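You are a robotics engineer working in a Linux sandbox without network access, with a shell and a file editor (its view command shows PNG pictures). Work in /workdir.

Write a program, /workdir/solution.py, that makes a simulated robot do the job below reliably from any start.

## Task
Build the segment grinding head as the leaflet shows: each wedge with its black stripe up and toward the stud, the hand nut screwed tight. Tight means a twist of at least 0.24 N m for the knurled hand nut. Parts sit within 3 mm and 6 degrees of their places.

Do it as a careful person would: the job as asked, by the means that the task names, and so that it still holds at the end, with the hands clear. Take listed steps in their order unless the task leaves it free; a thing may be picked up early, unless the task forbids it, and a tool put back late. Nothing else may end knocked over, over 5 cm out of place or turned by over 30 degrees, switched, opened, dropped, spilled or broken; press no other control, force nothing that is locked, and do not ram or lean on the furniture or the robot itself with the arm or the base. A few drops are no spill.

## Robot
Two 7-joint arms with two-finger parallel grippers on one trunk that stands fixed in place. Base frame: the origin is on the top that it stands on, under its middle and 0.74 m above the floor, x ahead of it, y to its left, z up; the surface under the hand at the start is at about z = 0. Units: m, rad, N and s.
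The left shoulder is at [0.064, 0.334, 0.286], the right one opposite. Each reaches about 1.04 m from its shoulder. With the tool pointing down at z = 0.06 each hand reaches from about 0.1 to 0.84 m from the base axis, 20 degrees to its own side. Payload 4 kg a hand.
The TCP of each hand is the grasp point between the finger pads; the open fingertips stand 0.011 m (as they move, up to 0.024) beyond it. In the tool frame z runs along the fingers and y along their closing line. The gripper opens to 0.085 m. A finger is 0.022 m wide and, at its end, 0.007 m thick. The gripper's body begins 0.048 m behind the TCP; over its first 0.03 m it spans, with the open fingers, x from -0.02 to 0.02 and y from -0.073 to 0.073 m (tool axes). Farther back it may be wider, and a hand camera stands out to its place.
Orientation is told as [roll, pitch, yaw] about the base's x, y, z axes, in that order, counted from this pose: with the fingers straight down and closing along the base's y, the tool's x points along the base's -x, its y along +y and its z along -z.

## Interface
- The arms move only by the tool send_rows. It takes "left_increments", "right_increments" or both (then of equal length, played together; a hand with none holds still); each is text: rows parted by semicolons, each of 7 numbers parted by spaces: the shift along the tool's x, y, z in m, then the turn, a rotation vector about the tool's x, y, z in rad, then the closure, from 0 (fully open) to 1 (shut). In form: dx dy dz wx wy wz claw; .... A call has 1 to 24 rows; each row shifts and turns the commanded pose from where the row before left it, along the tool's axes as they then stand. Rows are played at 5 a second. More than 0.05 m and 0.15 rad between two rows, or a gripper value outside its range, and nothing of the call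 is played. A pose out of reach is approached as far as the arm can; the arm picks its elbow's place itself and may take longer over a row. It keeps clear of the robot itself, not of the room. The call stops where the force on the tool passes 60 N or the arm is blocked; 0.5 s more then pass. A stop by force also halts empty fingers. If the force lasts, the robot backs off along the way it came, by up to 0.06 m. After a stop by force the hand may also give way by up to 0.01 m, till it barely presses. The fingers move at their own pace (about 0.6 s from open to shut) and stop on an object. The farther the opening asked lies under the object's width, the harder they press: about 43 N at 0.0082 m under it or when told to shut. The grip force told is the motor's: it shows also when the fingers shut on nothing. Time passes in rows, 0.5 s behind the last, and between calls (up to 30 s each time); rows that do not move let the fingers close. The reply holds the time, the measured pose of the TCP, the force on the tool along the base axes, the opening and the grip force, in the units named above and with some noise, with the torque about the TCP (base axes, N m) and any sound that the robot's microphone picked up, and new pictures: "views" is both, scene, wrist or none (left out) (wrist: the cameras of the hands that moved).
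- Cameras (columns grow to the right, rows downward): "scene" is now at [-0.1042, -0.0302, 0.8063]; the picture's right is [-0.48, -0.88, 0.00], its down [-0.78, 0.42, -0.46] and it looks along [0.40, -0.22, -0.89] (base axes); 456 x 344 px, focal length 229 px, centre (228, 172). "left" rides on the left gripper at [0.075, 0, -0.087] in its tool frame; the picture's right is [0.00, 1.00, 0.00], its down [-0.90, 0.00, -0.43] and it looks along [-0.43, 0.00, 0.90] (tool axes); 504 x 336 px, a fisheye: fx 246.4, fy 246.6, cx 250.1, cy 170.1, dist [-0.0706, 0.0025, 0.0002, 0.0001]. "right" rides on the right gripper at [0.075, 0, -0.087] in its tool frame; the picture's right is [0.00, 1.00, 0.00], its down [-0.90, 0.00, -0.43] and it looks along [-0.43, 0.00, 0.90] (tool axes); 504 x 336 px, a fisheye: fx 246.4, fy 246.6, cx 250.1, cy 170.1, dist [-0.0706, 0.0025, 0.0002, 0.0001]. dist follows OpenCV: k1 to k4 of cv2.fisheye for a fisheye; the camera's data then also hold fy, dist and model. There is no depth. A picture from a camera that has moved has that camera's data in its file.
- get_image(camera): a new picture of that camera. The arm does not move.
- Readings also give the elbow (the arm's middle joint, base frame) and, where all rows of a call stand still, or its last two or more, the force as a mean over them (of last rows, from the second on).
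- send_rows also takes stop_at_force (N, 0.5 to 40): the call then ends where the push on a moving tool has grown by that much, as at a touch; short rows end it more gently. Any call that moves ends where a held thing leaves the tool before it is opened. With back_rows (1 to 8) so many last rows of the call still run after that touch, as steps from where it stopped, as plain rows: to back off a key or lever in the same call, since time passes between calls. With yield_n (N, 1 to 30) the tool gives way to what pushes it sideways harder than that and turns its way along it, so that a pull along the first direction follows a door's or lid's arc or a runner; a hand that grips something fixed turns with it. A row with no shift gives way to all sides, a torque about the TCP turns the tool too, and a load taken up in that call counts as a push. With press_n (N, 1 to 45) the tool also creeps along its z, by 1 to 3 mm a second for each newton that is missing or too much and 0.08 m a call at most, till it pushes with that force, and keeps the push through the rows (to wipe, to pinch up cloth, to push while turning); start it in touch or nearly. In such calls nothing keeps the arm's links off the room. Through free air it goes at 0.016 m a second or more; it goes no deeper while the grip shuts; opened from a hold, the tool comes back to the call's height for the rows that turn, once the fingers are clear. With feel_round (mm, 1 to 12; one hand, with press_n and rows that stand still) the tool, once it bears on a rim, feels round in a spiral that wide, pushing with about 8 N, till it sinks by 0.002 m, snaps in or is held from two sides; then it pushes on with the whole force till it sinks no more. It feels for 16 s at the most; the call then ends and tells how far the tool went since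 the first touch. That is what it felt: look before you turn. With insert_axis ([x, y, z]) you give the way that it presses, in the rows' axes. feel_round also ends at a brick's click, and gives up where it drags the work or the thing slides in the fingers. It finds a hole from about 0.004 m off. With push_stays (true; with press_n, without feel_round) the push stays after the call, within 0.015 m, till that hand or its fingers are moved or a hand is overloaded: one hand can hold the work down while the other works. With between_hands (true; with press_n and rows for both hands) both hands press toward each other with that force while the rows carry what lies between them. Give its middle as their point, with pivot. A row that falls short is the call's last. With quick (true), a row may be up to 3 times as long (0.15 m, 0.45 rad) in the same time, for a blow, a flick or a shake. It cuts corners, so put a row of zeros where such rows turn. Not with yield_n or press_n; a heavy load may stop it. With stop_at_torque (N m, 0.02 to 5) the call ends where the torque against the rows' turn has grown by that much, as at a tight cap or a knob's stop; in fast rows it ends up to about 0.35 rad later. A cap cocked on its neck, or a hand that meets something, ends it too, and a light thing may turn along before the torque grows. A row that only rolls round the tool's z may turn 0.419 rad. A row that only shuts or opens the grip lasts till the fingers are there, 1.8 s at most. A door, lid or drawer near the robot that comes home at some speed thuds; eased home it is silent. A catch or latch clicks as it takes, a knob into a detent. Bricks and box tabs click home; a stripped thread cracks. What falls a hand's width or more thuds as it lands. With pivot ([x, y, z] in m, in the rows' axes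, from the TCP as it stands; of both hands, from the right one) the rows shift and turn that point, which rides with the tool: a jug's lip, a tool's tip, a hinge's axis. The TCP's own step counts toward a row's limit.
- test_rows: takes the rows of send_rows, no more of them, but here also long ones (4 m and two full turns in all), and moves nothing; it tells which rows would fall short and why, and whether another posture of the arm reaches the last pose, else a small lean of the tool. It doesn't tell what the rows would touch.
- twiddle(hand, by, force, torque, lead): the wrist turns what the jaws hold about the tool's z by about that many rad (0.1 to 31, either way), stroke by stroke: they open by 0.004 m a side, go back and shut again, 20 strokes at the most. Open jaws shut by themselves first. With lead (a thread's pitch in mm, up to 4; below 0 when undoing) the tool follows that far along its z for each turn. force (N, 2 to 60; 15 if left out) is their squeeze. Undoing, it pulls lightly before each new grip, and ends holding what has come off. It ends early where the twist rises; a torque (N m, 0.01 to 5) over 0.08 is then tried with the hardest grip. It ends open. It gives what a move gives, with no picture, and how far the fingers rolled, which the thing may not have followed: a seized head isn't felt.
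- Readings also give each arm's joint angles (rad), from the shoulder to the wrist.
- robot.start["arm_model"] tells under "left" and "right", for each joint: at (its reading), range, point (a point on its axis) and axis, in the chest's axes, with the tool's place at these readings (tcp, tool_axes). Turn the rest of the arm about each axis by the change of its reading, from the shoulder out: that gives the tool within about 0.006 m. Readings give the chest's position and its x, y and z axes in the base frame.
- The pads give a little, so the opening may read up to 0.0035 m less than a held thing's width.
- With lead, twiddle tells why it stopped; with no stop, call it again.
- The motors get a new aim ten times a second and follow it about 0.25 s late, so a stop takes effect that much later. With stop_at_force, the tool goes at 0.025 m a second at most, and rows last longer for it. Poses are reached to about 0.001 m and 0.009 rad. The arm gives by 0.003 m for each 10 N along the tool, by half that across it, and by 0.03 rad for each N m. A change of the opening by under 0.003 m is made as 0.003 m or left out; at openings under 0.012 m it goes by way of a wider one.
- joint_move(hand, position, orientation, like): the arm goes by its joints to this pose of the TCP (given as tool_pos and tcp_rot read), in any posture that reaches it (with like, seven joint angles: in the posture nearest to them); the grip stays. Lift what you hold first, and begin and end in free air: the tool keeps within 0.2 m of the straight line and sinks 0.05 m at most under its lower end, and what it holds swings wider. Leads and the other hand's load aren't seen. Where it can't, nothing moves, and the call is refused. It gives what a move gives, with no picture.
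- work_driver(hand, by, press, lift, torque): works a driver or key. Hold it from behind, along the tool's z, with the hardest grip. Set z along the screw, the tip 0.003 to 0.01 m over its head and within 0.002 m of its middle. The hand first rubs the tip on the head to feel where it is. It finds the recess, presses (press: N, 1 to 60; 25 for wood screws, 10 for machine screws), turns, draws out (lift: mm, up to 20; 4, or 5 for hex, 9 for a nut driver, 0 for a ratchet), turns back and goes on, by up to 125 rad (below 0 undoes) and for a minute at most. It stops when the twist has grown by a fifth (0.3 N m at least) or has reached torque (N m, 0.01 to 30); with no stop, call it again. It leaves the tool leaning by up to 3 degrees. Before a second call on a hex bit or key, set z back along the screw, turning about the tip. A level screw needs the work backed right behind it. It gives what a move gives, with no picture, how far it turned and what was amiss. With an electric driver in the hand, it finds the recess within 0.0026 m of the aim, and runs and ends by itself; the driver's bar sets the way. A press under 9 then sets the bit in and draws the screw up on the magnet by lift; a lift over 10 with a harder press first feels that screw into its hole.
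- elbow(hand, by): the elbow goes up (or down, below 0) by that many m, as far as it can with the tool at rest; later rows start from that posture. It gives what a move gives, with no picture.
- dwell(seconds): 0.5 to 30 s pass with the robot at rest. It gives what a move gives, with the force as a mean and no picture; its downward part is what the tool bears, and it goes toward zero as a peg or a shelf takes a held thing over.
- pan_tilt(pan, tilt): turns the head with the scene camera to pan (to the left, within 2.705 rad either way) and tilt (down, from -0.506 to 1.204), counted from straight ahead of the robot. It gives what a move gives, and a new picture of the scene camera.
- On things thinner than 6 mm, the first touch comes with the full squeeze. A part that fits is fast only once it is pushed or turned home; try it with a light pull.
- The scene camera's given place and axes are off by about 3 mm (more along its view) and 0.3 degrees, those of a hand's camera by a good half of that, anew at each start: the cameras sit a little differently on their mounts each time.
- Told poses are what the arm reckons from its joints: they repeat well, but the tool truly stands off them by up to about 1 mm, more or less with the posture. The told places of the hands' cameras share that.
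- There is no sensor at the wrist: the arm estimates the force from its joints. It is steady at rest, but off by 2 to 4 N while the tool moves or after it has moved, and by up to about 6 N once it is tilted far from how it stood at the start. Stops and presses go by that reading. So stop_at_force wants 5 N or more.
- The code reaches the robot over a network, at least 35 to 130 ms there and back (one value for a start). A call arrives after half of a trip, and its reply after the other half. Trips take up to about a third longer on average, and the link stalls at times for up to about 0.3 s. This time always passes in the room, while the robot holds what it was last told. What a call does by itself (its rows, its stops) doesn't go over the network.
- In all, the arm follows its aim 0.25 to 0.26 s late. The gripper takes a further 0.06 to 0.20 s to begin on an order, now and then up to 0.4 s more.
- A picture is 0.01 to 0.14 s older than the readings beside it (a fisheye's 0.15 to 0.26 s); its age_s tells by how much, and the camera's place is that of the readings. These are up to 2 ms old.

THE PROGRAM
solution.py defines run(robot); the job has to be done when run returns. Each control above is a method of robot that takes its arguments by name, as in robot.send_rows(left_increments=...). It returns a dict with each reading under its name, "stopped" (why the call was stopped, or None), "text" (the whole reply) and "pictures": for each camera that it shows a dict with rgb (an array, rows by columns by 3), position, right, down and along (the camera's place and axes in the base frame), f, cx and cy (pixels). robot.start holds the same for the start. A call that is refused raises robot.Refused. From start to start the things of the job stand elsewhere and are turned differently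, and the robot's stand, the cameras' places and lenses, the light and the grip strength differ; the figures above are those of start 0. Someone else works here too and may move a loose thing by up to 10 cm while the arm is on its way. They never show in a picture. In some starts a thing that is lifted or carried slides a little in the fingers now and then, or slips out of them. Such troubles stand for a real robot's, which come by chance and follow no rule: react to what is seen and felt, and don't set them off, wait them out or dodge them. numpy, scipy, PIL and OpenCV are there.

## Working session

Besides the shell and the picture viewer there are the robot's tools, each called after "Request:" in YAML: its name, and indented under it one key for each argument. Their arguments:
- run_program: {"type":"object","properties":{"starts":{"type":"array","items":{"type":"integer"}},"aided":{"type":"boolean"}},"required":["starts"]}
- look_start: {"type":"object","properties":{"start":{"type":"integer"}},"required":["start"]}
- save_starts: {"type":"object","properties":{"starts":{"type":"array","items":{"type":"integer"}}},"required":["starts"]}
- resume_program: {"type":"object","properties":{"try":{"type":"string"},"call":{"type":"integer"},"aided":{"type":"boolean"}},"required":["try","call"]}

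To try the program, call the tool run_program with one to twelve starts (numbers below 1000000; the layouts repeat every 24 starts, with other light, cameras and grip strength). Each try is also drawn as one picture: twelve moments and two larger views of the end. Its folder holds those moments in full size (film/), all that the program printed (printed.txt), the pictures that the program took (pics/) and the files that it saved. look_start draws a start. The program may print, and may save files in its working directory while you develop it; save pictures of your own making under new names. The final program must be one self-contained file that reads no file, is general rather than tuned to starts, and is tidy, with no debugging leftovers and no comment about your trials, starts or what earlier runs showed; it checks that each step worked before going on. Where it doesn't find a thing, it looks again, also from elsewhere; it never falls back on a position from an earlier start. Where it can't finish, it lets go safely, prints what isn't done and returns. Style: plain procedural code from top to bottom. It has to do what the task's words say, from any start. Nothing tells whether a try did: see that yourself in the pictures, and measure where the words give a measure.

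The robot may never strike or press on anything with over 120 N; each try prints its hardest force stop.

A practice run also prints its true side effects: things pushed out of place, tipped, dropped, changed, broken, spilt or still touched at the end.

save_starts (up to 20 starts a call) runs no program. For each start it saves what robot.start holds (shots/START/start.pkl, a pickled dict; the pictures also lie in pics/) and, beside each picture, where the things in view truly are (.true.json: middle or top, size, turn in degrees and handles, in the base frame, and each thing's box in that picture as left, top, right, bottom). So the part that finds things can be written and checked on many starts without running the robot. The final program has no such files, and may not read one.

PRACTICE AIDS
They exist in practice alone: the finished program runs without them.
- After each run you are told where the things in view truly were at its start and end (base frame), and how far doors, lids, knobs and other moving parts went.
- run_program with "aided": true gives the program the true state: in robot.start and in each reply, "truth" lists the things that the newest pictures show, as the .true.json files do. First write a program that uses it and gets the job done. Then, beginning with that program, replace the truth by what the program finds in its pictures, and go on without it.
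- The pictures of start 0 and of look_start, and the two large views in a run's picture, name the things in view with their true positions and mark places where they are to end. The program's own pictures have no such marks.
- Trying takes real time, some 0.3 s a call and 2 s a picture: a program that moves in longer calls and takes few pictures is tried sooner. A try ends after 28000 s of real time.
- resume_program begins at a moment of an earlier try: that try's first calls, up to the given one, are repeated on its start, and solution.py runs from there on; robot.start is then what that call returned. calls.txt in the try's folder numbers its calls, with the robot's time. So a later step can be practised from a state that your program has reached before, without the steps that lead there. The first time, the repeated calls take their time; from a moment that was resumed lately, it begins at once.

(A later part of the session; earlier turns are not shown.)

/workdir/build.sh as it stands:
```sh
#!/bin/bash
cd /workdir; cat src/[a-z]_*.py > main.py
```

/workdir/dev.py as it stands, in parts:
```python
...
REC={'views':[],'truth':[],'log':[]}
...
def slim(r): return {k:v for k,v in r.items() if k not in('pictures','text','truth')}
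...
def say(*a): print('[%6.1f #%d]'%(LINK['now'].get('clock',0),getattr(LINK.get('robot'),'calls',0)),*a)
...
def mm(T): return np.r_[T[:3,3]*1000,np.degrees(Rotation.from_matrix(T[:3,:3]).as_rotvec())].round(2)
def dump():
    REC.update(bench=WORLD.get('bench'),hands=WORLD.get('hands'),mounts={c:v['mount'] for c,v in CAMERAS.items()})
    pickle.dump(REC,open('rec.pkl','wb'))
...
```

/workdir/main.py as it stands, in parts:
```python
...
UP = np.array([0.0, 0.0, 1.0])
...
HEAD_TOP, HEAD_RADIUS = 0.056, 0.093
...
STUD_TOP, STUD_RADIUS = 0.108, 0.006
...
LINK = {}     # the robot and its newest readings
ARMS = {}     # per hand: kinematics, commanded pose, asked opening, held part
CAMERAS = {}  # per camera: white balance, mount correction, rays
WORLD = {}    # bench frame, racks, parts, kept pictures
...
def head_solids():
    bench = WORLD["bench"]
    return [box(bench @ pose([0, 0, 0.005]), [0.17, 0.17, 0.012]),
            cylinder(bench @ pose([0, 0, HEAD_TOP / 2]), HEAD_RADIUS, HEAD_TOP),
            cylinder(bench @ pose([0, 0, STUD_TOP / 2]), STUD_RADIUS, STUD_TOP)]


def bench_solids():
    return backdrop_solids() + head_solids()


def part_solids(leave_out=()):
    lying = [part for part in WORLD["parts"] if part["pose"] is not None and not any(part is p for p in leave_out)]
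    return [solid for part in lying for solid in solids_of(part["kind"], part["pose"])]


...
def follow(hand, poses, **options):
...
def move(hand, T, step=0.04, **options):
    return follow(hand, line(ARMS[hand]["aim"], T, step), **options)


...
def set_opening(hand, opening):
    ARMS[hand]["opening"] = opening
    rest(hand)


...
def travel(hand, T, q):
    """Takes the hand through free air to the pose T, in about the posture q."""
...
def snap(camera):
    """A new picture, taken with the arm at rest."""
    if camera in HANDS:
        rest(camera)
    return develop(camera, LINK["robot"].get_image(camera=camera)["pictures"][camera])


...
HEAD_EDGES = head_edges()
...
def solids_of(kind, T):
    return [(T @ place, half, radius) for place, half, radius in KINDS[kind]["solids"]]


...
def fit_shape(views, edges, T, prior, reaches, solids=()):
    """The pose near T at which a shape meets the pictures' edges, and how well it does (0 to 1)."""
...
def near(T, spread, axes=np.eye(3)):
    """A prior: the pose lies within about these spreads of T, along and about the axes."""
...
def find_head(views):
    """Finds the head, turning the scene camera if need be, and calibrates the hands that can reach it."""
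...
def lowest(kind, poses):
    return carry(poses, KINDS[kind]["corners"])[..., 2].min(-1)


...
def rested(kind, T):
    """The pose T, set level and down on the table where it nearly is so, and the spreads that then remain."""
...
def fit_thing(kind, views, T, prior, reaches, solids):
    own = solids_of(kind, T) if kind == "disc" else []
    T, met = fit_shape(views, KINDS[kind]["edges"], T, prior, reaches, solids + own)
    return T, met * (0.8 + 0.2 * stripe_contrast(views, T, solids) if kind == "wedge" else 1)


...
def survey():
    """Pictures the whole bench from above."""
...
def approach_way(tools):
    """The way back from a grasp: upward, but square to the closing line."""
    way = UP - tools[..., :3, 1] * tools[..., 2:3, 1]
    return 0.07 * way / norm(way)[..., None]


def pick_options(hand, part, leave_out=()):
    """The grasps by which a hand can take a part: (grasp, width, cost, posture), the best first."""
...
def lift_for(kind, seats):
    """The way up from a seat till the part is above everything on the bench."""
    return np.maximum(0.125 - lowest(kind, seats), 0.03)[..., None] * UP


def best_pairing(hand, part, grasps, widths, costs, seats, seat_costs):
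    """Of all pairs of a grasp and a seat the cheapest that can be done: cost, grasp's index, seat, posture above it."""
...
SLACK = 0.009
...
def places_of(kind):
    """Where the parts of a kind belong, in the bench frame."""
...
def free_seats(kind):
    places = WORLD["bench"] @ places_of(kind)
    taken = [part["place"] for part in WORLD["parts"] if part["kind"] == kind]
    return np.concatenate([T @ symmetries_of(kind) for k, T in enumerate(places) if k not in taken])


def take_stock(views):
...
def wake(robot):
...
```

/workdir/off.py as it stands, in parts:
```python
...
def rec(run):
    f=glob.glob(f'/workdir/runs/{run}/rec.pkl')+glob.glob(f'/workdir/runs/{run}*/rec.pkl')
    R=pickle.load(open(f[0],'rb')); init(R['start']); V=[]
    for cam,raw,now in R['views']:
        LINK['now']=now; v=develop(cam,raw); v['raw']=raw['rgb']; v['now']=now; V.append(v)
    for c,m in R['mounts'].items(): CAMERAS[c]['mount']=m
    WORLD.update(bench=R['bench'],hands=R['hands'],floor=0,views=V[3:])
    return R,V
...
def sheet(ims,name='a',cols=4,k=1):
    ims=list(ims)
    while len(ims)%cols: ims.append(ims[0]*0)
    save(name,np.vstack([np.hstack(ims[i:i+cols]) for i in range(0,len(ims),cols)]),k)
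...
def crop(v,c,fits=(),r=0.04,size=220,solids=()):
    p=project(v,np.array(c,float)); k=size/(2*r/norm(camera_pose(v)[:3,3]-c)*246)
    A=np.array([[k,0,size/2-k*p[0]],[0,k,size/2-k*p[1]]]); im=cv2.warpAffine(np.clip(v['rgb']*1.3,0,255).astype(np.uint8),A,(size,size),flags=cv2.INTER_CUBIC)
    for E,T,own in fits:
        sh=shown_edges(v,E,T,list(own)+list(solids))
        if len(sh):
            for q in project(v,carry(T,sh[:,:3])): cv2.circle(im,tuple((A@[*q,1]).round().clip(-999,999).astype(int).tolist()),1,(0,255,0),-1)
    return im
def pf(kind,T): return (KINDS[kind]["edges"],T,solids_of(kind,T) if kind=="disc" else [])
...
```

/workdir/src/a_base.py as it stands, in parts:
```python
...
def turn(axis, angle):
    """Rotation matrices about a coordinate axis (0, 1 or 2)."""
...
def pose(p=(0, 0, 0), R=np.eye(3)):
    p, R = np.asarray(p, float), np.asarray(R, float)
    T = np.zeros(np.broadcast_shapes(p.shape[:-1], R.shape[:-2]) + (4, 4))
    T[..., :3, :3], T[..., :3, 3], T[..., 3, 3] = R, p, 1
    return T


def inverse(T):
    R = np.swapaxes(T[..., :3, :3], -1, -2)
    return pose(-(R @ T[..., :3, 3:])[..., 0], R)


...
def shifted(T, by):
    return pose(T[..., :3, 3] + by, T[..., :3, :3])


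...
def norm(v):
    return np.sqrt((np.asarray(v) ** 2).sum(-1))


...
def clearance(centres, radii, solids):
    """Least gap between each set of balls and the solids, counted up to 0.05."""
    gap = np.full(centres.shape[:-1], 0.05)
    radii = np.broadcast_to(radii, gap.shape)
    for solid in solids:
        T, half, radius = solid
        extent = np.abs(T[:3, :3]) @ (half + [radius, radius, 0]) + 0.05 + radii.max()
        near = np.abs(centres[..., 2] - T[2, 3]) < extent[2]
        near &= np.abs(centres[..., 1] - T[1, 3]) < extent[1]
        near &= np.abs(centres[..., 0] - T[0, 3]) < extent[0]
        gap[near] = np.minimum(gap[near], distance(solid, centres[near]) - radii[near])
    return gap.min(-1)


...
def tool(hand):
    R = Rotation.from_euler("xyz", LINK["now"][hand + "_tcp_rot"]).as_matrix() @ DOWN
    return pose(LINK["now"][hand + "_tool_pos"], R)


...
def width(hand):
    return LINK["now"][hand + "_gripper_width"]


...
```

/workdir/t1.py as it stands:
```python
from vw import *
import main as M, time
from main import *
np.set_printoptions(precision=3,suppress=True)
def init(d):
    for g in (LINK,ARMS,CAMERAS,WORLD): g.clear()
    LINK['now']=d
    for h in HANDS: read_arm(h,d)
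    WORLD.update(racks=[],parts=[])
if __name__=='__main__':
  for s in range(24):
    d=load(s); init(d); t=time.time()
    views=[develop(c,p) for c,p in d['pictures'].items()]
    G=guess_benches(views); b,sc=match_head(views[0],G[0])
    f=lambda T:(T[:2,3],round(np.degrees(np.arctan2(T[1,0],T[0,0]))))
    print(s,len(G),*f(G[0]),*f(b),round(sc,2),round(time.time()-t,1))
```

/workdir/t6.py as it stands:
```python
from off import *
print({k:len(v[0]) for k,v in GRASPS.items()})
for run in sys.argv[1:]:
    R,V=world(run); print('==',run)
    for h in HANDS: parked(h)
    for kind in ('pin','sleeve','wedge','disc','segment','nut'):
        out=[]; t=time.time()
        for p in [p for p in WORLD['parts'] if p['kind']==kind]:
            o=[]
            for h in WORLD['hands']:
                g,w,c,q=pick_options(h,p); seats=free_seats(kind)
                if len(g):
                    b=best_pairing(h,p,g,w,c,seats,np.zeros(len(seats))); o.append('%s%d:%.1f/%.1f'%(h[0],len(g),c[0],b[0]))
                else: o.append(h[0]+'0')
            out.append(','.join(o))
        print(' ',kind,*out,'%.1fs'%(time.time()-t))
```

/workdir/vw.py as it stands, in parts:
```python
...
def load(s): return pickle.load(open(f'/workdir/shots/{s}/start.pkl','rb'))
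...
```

```bash
cd /workdir; sed -i 's/0.05 + radii.max()/0.05 + radii.max(initial=0)/' src/a_base.py; ./build.sh
(python t6.py 009_start0 010_start12 010_start1 010_start2 010_start3 > /tmp/a.txt 2>&1 &  python t6.py 009_start6 010_start9 010_start14 010_start17 010_start18 > /tmp/b.txt 2>&1; wait); cat /tmp/a.txt /tmp/b.txt
```

```text
{'pin': 3360, 'sleeve': 3168, 'wedge': 934, 'disc': 3168, 'segment': 616, 'nut': 3504}
== 009_start0
  pin r841:0.8/1.5 r836:0.6/1.4 4.4s
  sleeve r120:1.4/2.2 1.1s
  wedge r185:0.8/1.6 r135:1.1/1.8 r75:1.6/2.6 r95:1.4/2.3 r33:4.5/5.7 r47:1.8/3.6 0.9s
  disc r504:0.9/1.3 0.7s
  segment r118:1.3/1.9 r156:0.7/0.8 r54:2.1/3.2 r39:2.1/3.4 r62:1.4/1.9 r95:0.9/1.1 1.4s
  nut r517:1.0/1.2 0.6s
== 010_start12
  pin r896:0.7/0.9 r928:0.6/0.9 2.7s
  sleeve r40:1.5/1.7 0.4s
  wedge r87:1.1/2.2 r89:1.4/2.6 r184:0.6/1.3 r154:0.7/1.5 r56:1.9/3.6 r49:2.0/inf 1.2s
  disc r403:1.4/1.6 0.6s
  segment r59:1.7/2.7 r163:0.6/0.8 r58:1.7/2.7 r85:1.6/2.2 r155:0.6/0.8 r172:0.6/0.8 1.8s
  nut r388:1.5/1.7 1.0s
== 010_start1
  pin r894:0.7/0.9 r917:0.7/0.9 3.9s
  sleeve r4:2.5/3.1 0.2s
  wedge r86:1.2/2.5 r120:1.2/1.9 r167:0.7/1.3 r171:0.8/1.5 r97:0.8/1.4 r56:2.1/3.3 1.2s
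  disc r415:1.4/1.6 0.8s
  segment r162:0.6/0.7 r86:1.5/2.1 r122:1.0/1.4 r33:2.2/3.2 r152:0.6/0.8 r132:0.6/0.8 1.9s
  nut r520:1.0/1.2 0.8s
== 010_start2
  pin l771:0.6/1.0,r667:1.0/1.2 l838:0.6/1.0,r755:0.8/1.1 5.5s
  sleeve l2:3.1/3.7,r18:1.6/1.8 0.6s
  wedge l162:0.6/1.3,r115:1.0/1.7 l143:0.8/1.5,r143:0.9/1.4 l118:0.7/1.5,r46:1.2/2.5 l66:1.1/1.6,r87:0.9/1.4 l128:0.7/1.5,r143:0.8/1.5 l25:2.2/2.9,r22:2.1/2.7 2.0s
  disc l429:1.1/1.5,r20:2.8/4.3 1.0s
  segment l162:0.7/0.8,r128:0.7/1.0 l48:1.2/1.9,r128:0.6/0.8 l92:1.7/2.7,r0 l63:1.7/2.7,r122:0.6/0.8 l25:2.1/3.3,r30:2.0/3.0 l87:1.3/1.9,r95:0.8/1.0 3.3s
  nut l105:1.2/1.3,r107:1.1/1.3 1.1s
== 010_start3
  pin r851:0.7/0.9 r856:0.7/0.9 2.3s
  sleeve r57:1.4/1.6 0.5s
  wedge r47:2.0/3.9 r156:0.7/1.4 r178:0.7/1.3 r186:0.8/1.5 r156:0.9/1.5 r117:0.8/1.4 1.1s
  disc r479:0.9/1.1 0.6s
  segment r166:0.5/0.7 r119:0.7/0.8 r75:1.4/1.9 r163:0.5/0.7 r70:1.6/2.3 r163:0.8/0.9 1.8s
  nut r98:2.2/3.2 0.6s
{'pin': 3360, 'sleeve': 3168, 'wedge': 934, 'disc': 3168, 'segment': 616, 'nut': 3504}
== 009_start6
  pin l785:0.6/0.8,r448:1.0/1.8 l822:0.6/0.8,r706:1.0/1.4 5.1s
  sleeve l109:1.4/1.6,r15:2.5/3.2 1.1s
  wedge l81:1.0/1.6,r67:0.9/1.4 l24:5.0/6.9,r25:3.5/7.5 l130:1.1/2.3,r64:1.6/3.6 l49:0.7/1.4,r49:0.8/1.5 l99:0.7/1.2,r98:0.8/1.4 l134:0.7/1.4,r142:1.0/1.7 2.4s
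  disc l126:2.1/3.1,r21:2.2/3.3 1.0s
  segment l154:0.6/0.7,r137:0.8/1.0 l160:1.2/1.5,r58:1.3/1.9 l143:1.1/1.2,r135:0.8/1.0 l160:0.6/0.7,r36:1.7/2.7 l55:1.7/2.8,r76:1.2/1.8 l124:1.2/1.8,r148:0.8/1.0 3.7s
  nut l314:1.0/1.1,r138:2.0/2.6 1.4s
== 010_start9
  pin r855:0.7/0.9 r888:0.7/0.9 2.5s
  sleeve r30:1.4/1.6 0.4s
  wedge r160:0.9/1.4 r141:0.8/1.5 r121:0.7/1.3 r127:0.7/1.3 r34:1.9/3.4 r161:0.8/1.6 1.0s
  disc r480:0.9/1.1 0.7s
  segment r15:2.1/3.8 r0 r162:0.6/0.7 r155:0.6/0.7 r154:0.6/0.7 r178:0.6/0.7 0.9s
  nut r532:1.0/1.2 0.8s
== 010_start14
  pin r932:0.7/0.9 r922:0.6/0.9 3.6s
  sleeve r48:1.5/1.7 0.5s
  wedge r14:1.6/inf r44:4.6/5.7 r78:1.4/2.4 r65:0.8/1.4 r186:0.6/1.3 r97:0.8/1.4 1.1s
  disc r509:0.9/1.0 0.7s
  segment r74:1.7/2.7 r122:0.8/0.9 r151:0.7/0.8 r80:1.1/1.6 r45:2.1/3.1 r62:1.9/2.9 1.7s
  nut r515:1.0/1.2 0.9s
== 010_start17
  pin l774:0.6/1.0,r657:1.0/1.2 l846:0.6/1.0,r755:0.9/1.1 4.6s
  sleeve l94:1.5/2.2,r90:1.7/2.0 1.2s
  wedge l5:2.3/inf,r17:1.7/3.7 l136:0.8/1.5,r68:1.6/3.6 l7:2.3/inf,r11:1.8/inf l144:0.9/1.7,r138:1.1/1.6 l170:0.6/1.4,r100:1.0/1.8 l20:4.7/5.7,r10:5.3/6.3 1.5s
  disc l450:0.9/1.3,r12:3.3/4.8 1.1s
  segment l15:2.4/4.0,r40:0.9/4.7 l74:1.2/1.9,r62:0.6/0.8 l177:0.7/0.8,r24:2.1/3.6 l84:1.7/2.4,r3:3.5/5.4 l32:2.1/3.2,r17:1.8/2.9 l150:0.6/0.8,r132:0.8/1.0 2.6s
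  nut l7:3.1/4.4,r132:1.0/1.3 0.9s
== 010_start18
  pin r865:0.7/0.9 r869:0.7/0.9 1.7s
  sleeve r10:3.1/3.9 0.1s
  wedge r105:0.6/1.3 r157:0.7/1.3 r109:0.7/1.4 r37:2.2/inf r172:0.7/1.4 r136:1.2/1.7 1.1s
  disc r402:1.2/1.4 0.6s
  segment r147:1.1/1.2 r169:0.6/0.7 r69:1.7/2.7 r82:1.5/2.1 r164:0.6/0.7 r168:0.6/0.8 1.8s
  nut r21:2.7/4.2 0.4s
```

```bash
cd /workdir; mkdir -p ck; cat >> dev.py <<'EOF'
def checkpoint(name):
    n=LINK['robot'].calls
    pickle.dump((n,ARMS,CAMERAS,WORLD,{k:(slim(v) if k=='now' else v) for k,v in LINK.items() if k!='robot'},REC['start']),open(f'/workdir/ck/{name}.pkl','wb')); say('checkpoint',name,'call',n)
def restore(robot,name):
    n,a,c,w,l,REC['start']=pickle.load(open(f'/workdir/ck/{name}.pkl','rb'))
    for s,v in ((ARMS,a),(CAMERAS,c),(WORLD,w),(LINK,l)): s.clear(); s.update(v)
    LINK['robot']=robot; robot.calls=n; REC['cameras']=c
def keep(v,tag,**k):
    REC.setdefault('kept',[]).append(dict(view={a:b for a,b in v.items() if a not in('colours','backdrop')},tag=tag,now=slim(LINK['now']),parts=[dict(p) for p in WORLD['parts']],bench=WORLD['bench'],**k))
def force(h): return np.array(LINK['now'][h+'_ft_force'])
def true_of(name):
    return [(t['centre'],t['yaw'],t['tilt']) for t in REC['truth'][-1] or [] if name in t['name']]
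EOF
cat > solution.py <<'EOF'
import sys; sys.path.insert(0,'/workdir')
from dev import *
REC['loud']=True
def pick(h,part,G,w,q):
    kind=part['kind']; T=part['pose']@G; ARMS[h]['opening']=w+SLACK
    if not travel(h,shifted(T,approach_way(T)),q): say('no travel'); return False
    v=snap(h); P0=part['pose']; start,spread=rested(kind,P0); spread[:2]=0.001
    P,met=fit_thing(kind,[v],start,near(start,spread),[3,2,1.5],bench_solids()+part_solids([part])); keep(v,'pick',kind=kind,T=P)
    say('pick',kind,round(w,3),'refit',(P-P0)[:3,3]*1000,round(met,2)); part['pose']=P; T=P@G
    move(h,shifted(T,0.8*approach_way(T))); ok=move(h,T,stop_at_force=8); set_opening(h,0); say('shut',ok,width(h),mm(inverse(T)@tool(h)),force(h))
    off=inverse(tool(h))@T; a=np.arctan2(off[0,2],off[2,2]); ARMS[h].update(part=part,grip=pose(off[:3,3]*[1,0,1],turn(1,a))@inverse(G))
    move(h,shifted(ARMS[h]['aim'],lift_for(kind,P))); part['pose']=None
    return True
def inhand(h,tag):
    v=snap(h); arm=ARMS[h]; kind=arm['part']['kind']; T=v['tool']@arm['grip']
    P,met=fit_thing(kind,[v],T,near(T,[.001,.0003,.001,.005,.02,.005],v['tool'][:3,:3]),[3,2,1.5,1.5],[])
    B0=WORLD['bench']; B,m2=fit_shape([v],HEAD_EDGES,B0,near(B0,[.002,.002,.001,.003,.003,.005]),[3,2,1.5,1.5],part_solids()+solids_of(kind,P)+head_solids()[2:])
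    keep(v,tag,kind=kind,T=P,B=B); say(tag,'grip change',(inverse(v['tool'])@P-arm['grip'])[:3,3]*1000,mm(inverse(T)@P)[3:],round(met,2),'bench',mm(inverse(B0)@B),round(m2,2),'w',width(h))
    return inverse(v['tool'])@P,B
ENTRY=dict(pin=HEAD_TOP,sleeve=STUD_TOP,wedge=HEAD_TOP,disc=STUD_TOP,segment=HEAD_TOP,nut=STUD_TOP)
def one(kind):
    h='right'; seats=free_seats(kind); best=None
    for p in [p for p in WORLD['parts'] if p['kind']==kind and p['place'] is None][:3]:
        g,w,c,q=pick_options(h,p); b=best_pairing(h,p,g,w,c,seats,np.zeros(len(seats)))
        if best is None or b[0]<best[0]: best=(b[0],p,g[b[1]],w[b[1]],q[b[1]],b[2],b[3])
    _,p,G,w,q,seat,q2=best
    if not pick(h,p,G,w,q): return
    T=seat@inverse(ARMS[h]['grip']); travel(h,shifted(T,lift_for(kind,seat)),q2)
    grip,B=inhand(h,'high'); local=inverse(WORLD['bench'])@seat
    if kind=='pin': grip=ARMS[h]['grip']
    up=(ENTRY[kind]+0.003-lowest(kind,seat))*UP
    move(h,shifted(seat@inverse(grip),up)); grip2,B=inhand(h,'low')
    if kind=='pin': grip2=grip
    T=B@local@inverse(grip2); err=inverse(B@local)@tool(h)@grip2; say('off',mm(err))
    move(h,shifted(T,up)); say('off',mm(inverse(B@local)@tool(h)@grip2),force(h))
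    ok=move(h,shifted(T,-0.012*UP),step=0.004,stop_at_force=7); say('down',mm(inverse(B@local)@tool(h)@grip2),force(h))
    if (tool(h)@grip2)[2,3]>seat[2,3]+up[2]-0.007:
        inhand(h,'stuck'); A=ARMS[h]['aim']; follow(h,np.array([A]*2),press_n=10,feel_round=3); print(LINK['now']['text'][-420:]); ARMS[h]['aim']=tool(h); say('felt',mm(inverse(B@local)@tool(h)@grip2),force(h))
    inhand(h,'seated'); set_opening(h,w+SLACK); p['pose']=tool(h)@grip2; p['place']=int(norm(places_of(kind)[:,:3,3]-local[:3,3]).argmin()); ARMS[h]['part']=None
    move(h,shifted(ARMS[h]['aim'],0.08*UP)); keep(snap(h),'after',kind=kind,T=p['pose']); say('true',[(mm(inverse(WORLD['bench'])@pose(c))[:3],y,t) for c,y,t in true_of(kind) if norm(c-seat[:3,3])<0.03],'seat',mm(local)[:3])
@guarded
def run(robot):
    find_head(wake(robot)); survey(); take_stock(WORLD['views']); WORLD['floor']=0; checkpoint('s4')
    for kind in ('pin','sleeve','wedge','segment'): one(kind)
EOF
```

```text
(no output)
```

Request:
run_program:
  starts: [4]
  aided: true

```text
start 4: the program ran to its end; ended at 193 s after 154 calls; force stops 0; side effects: none; picture: runs/011_start4/film.png
truly, at the start (base frame, m): grinding segment middle [0.163, -0.354, 0.043], turned -121.0 degrees; brass wedge middle [0.178, -0.48, 0.02], turned -144.0 degrees; grinding segment middle [0.19, -0.415, 0.043], turned -87.0 degrees; brass wedge middle [0.461, -0.631, 0.02], turned 5.0 degrees; grinding segment middle [0.154, -0.187, 0.043], turned 150.0 degrees; brass wedge middle [0.102, -0.602, 0.02], turned 112.0 degrees; grinding segment middle [0.232, -0.123, 0.043], turned -178.0 degrees; brass wedge middle [0.436, -0.714, 0.02], turned 4.0 degrees; grinding segment middle [0.376, -0.297, 0.043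], turned 143.0 degrees; brass wedge middle [0.495, -0.536, 0.02], turned -107.0 degrees; grinding segment middle [0.263, -0.311, 0.043], turned 138.0 degrees; brass wedge middle [0.471, -0.363, 0.02], turned 143.0 degrees; drive pin middle [0.252, -0.618, 0.029], turned 176.0 degrees; drive pin middle [0.311, -0.623, 0.029], turned 176.0 degrees; nylon sleeve middle [0.377, -0.774, 0.007], turned -41.0 degrees; clamp disc middle [0.459, -0.079, 0.013], turned -178.0 degrees
truly, at the end (base frame, m): grinding segment middle [0.163, -0.354, 0.043], turned -121.0 degrees; brass wedge middle [0.178, -0.48, 0.02], turned -144.0 degrees; grinding segment middle [0.19, -0.415, 0.043], turned -87.0 degrees; brass wedge middle [0.461, -0.631, 0.02], turned 5.0 degrees; grinding segment middle [0.154, -0.187, 0.043], turned 150.0 degrees; brass wedge middle [0.102, -0.602, 0.02], turned 112.0 degrees; grinding segment middle [0.232, -0.123, 0.043], turned -178.0 degrees; brass wedge middle [0.436, -0.714, 0.02], turned 4.0 degrees; grinding segment middle [0.344, -0.353, 0.078], turned 90.0 degrees; brass wedge middle [0.495, -0.536, 0.02], turned -107.0 degrees; grinding segment middle [0.263, -0.311, 0.043], turned 138.0 degrees; brass wedge middle [0.504, -0.386, 0.005], turned 28.0 degrees; drive pin middle [0.251, -0.618, 0.029], turned 176.0 degrees; drive pin middle [0.345, -0.393, 0.063], turned -165.0 degrees; nylon sleeve middle [0.345, -0.426, 0.063], turned -3.0 degrees; clamp disc middle [0.459, -0.079, 0.013], turned -178.0 degrees
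-0.09 -0.11  0.  ] 0.45 bench [-0.61  0.07  0.52 -0.03 -0.02  0.07] 0.83 w 0.0281
[ 147.2 #107] true [(array([ 0.92, -0.7 , 63.  ]), -3.0, 0)] seat [ 0.   0.  62.5]
[ 150.9 #111] pick wedge 0.03 refit [-0.9077  0.1274 -0.0111] 0.77
[ 155.8 #114] shut True 0.0299 [ 0.34  0.39 -0.69 -0.06 -0.11 -0.01] [0.4 1.2 0.1]
[ 155.8 #115]   stop: send_rows stopped in row 4 (right hand): the held thing left the tool; the commanded pose is now the measured one 
[ 157.6 #117]   stop: send_rows stopped in row 1 (right hand): the held thing left the tool; the commanded pose is now the measured one 
[ 158.4 #118]   jm right
[ 161.4 #120] high grip change [-0.  0. -0.] [0. 0. 0.] 0.0 bench [-0.49  0.16  0.48 -0.04 -0.06  0.07] 0.77 w 0.0
[ 163.3 #123] low grip change [1.0065 0.0039 0.4714] [ 0.01 -0.42 -0.  ] 0.28 bench [-0.74 -0.06  0.44 -0.02 -0.01  0.05] 0.82 w 0.0
[ 163.3 #123] off [ 1.17 -1.26 29.2   0.14 -0.49  0.08]
[ 164.2 #124] off [ 0.21 -0.   30.1  -0.09  0.08 -0.03] [-0.1  0.4 -0.7]
[ 164.2 #125]   stop: send_rows stopped in row 11 (right hand): the force on the tool changed by as much as was asked; the commanded pose now lies on the row's line, as far along as  
[ 167.1 #125] down [-0.68 -0.72 -6.    0.03  0.08 -0.03] [ 0.5 -0.6  1.3]
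[ 167.8 #127] seated grip change [-0.0991 -0.0142  0.0002] [-0. -0.  0.] 0.17 bench [-0.88  0.22  0.54 -0.01  0.02  0.03] 0.72 w 0.0
[ 171.0 #131] true [] seat [ 0.  55.1 49. ]
[ 174.8 #135] pick segment 0.05 refit [-1.3103 -0.2359  0.0153] 0.58
[ 179.9 #138] shut True 0.0499 [ 0.8  -0.15 -0.01  0.12 -0.11 -0.  ] [0.1 0.8 0.3]
[ 184.5 #143] high grip change [-0.1282 -0.1372 -0.595 ] [-0.03 -0.78 -0.04] 0.55 bench [-0.51  0.14  0.03 -0.01 -0.02  0.1 ] 0.74 w 0.0499
[ 186.3 #146] low grip change [-0.2801 -0.0836 -0.6013] [ 0.   -1.01 -0.03] 0.55 bench [-0.47  0.26  0.54 -0.08 -0.01  0.02] 0.6 w 0.0499
[ 186.3 #146] off [ 0.37 -0.44 29.96  0.11 -0.3   0.09]
[ 187.2 #147] off [ 0.37 -0.54 29.96  0.11 -0.3   0.09] [ 0.3  0.8 -2.4]
[ 187.2 #148]   stop: send_rows stopped in row 8 (right hand): the force on the tool changed by as much as was asked; the commanded pose now lies on the row's line, as far along as t 
[ 189.4 #148] down [ 0.17 -0.3   6.56 -0.12  0.1   0.04] [1.  0.2 0.2]
[ 190.1 #150] seated grip change [ 0.3143 -0.2237 -0.6   ] [-0.02 -0.03 -0.02] 0.32 bench [-0.75 -0.11  0.55 -0.01 -0.02  0.02] 0.58 w 0.0499
[ 193.1 #154] true [(array([-0.34, 72.3 , 78.  ]), 90.0, 0)] seat [ 0.  72.  71.5]
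[ 193.1 #154] cpu 48.5 pictures 37
```

```bash
cd /workdir; head -28 runs/011_start4/printed.txt | cut -c1-330; cat > kv.py <<'EOF'
from off import *
import os
def kept(run,ck=None):
    R=pickle.load(open(glob.glob(f'runs/{run}*/rec.pkl')[0],'rb'))
    for c,m in R['mounts'].items(): CAMERAS[c]={'mount':m}
    WORLD.update(bench=R['bench'],floor=0); return R['kept']
if __name__=='__main__':
    K=kept(sys.argv[1]); ims=[]; tags=sys.argv[2].split(','); kinds=sys.argv[3].split(',') if len(sys.argv)>3 else None
    for k in K:
        if k['tag'] not in tags or (kinds and k['kind'] not in kinds): continue
        fits=[pf(k['kind'],k['T'])]+([(HEAD_EDGES,k['B'],solids_of(k['kind'],k['T']))] if 'B' in k else [])
        ims.append(crop(k['view'],k['T'][:3,3]-[0,0,.005],fits,max(0.033,KINDS[k['kind']]['size'].max()*.62),400))
    sheet(ims[:16],cols=4)
EOF
python kv.py 011 pick,high,low,seated pin,sleeve,segment
```

```text
[  28.5 #21]   jm right
[  64.3 #58]   jm right
[  67.4 #60] checkpoint s4 call 60
[ 103.5 #64] pick pin 0.01 refit [-0.2057  0.276  -0.7962] 0.55
[ 108.1 #67] shut True 0.0099 [ 0.01 -0.24  0.05 -0.11  0.12  0.01] [-1.  -0.6  0.1]
[ 112.0 #72] high grip change [-0.3634 -0.0342 -0.2552] [ 0.   -0.01  0.  ] 0.43 bench [-0.44  0.32  0.57 -0.05 -0.04  0.07] 0.82 w 0.0099
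[ 113.8 #75] low grip change [-0.2855 -0.0593 -0.2166] [ 0.14 -0.04  0.  ] 0.47 bench [-0.88  0.16  0.65 -0.02 -0.05  0.05] 0.88 w 0.0099
[ 113.8 #75] off [ 0.46 -0.72 18.61  0.06 -0.08 -0.37]
[ 114.7 #76] off [-0.6  -0.03 19.31  0.06 -0.08 -0.37] [-0.5 -0.1 -0.5]
[ 114.7 #77]   stop: send_rows stopped in row 7 (right hand): the force on the tool changed by as much as was asked; the commanded pose now lies on the row's line, as far along as t 
[ 116.7 #77] down [ 0.57  0.17 -1.39  0.   -0.07 -0.26] [0.3 0.2 1.1]
[ 117.4 #79] seated grip change [-0.2359 -0.0014 -0.2167] [ 0.11 -0.03  0.  ] 0.42 bench [-0.63  0.26  0.44 -0.04 -0.02  0.04] 0.88 w 0.0099
[ 120.4 #83] true [(array([ 0.8, 32.3, 63. ]), -165.0, 0)] seat [ 0.  32.  62.5]
[ 123.5 #86]   jm right
[ 126.4 #88] pick sleeve 0.028 refit [0.1635 0.9216 0.0025] 0.71
[ 131.1 #91] shut True 0.0281 [-0.36  0.28 -0.62  0.17 -0.11  0.12] [-1.   0.2  0.7]
[ 137.1 #96] high grip change [-0.2388 -0.2691  0.0545] [-0.07 -0.08  0.  ] 0.54 bench [-0.38  0.18  0.23 -0.09 -0.04  0.08] 0.78 w 0.0281
[ 138.7 #99] low grip change [-0.3559 -0.2638 -0.2806] [-0.07 -0.07  0.  ] 0.63 bench [-0.46  0.08  0.19 -0.08 -0.05  0.11] 0.82 w 0.0281
[ 138.7 #99] off [ 0.95 -0.13 55.29 -0.17  0.06 -0.03]
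[ 139.6 #100] off [-0.18 -0.41 55.39 -0.17  0.06 -0.03] [ 0.7 -0.3  0.7]
[ 139.6 #101]   stop: send_rows stopped in row 16 (right hand): the force on the tool changed by as much as was asked; the commanded pose now lies on the row's line, as far along as  
[ 143.5 #101] down [ 0.47 -0.28  0.29 -0.25 -0.02 -0.03] [0.6 0.8 0.7]
[ 144.2 #103] seated grip change [-0.1841 -0.0974  0.0317] [-0.09 -0.11  0.  ] 0.45 bench [-0.61  0.07  0.52 -0.03 -0.02  0.07] 0.83 w 0.0281
[ 147.2 #107] true [(array([ 0.92, -0.7 , 63.  ]), -3.0, 0)] seat [ 0.   0.  62.5]
[ 150.9 #111] pick wedge 0.03 refit [-0.9077  0.1274 -0.0111] 0.77
[ 155.8 #114] shut True 0.0299 [ 0.34  0.39 -0.69 -0.06 -0.11 -0.01] [0.4 1.2 0.1]
[ 155.8 #115]   stop: send_rows stopped in row 4 (right hand): the held thing left the tool; the commanded pose is now the measured one 
[ 157.6 #117]   stop: send_rows stopped in row 1 (right hand): the held thing left the tool; the commanded pose is now the measured one 
```

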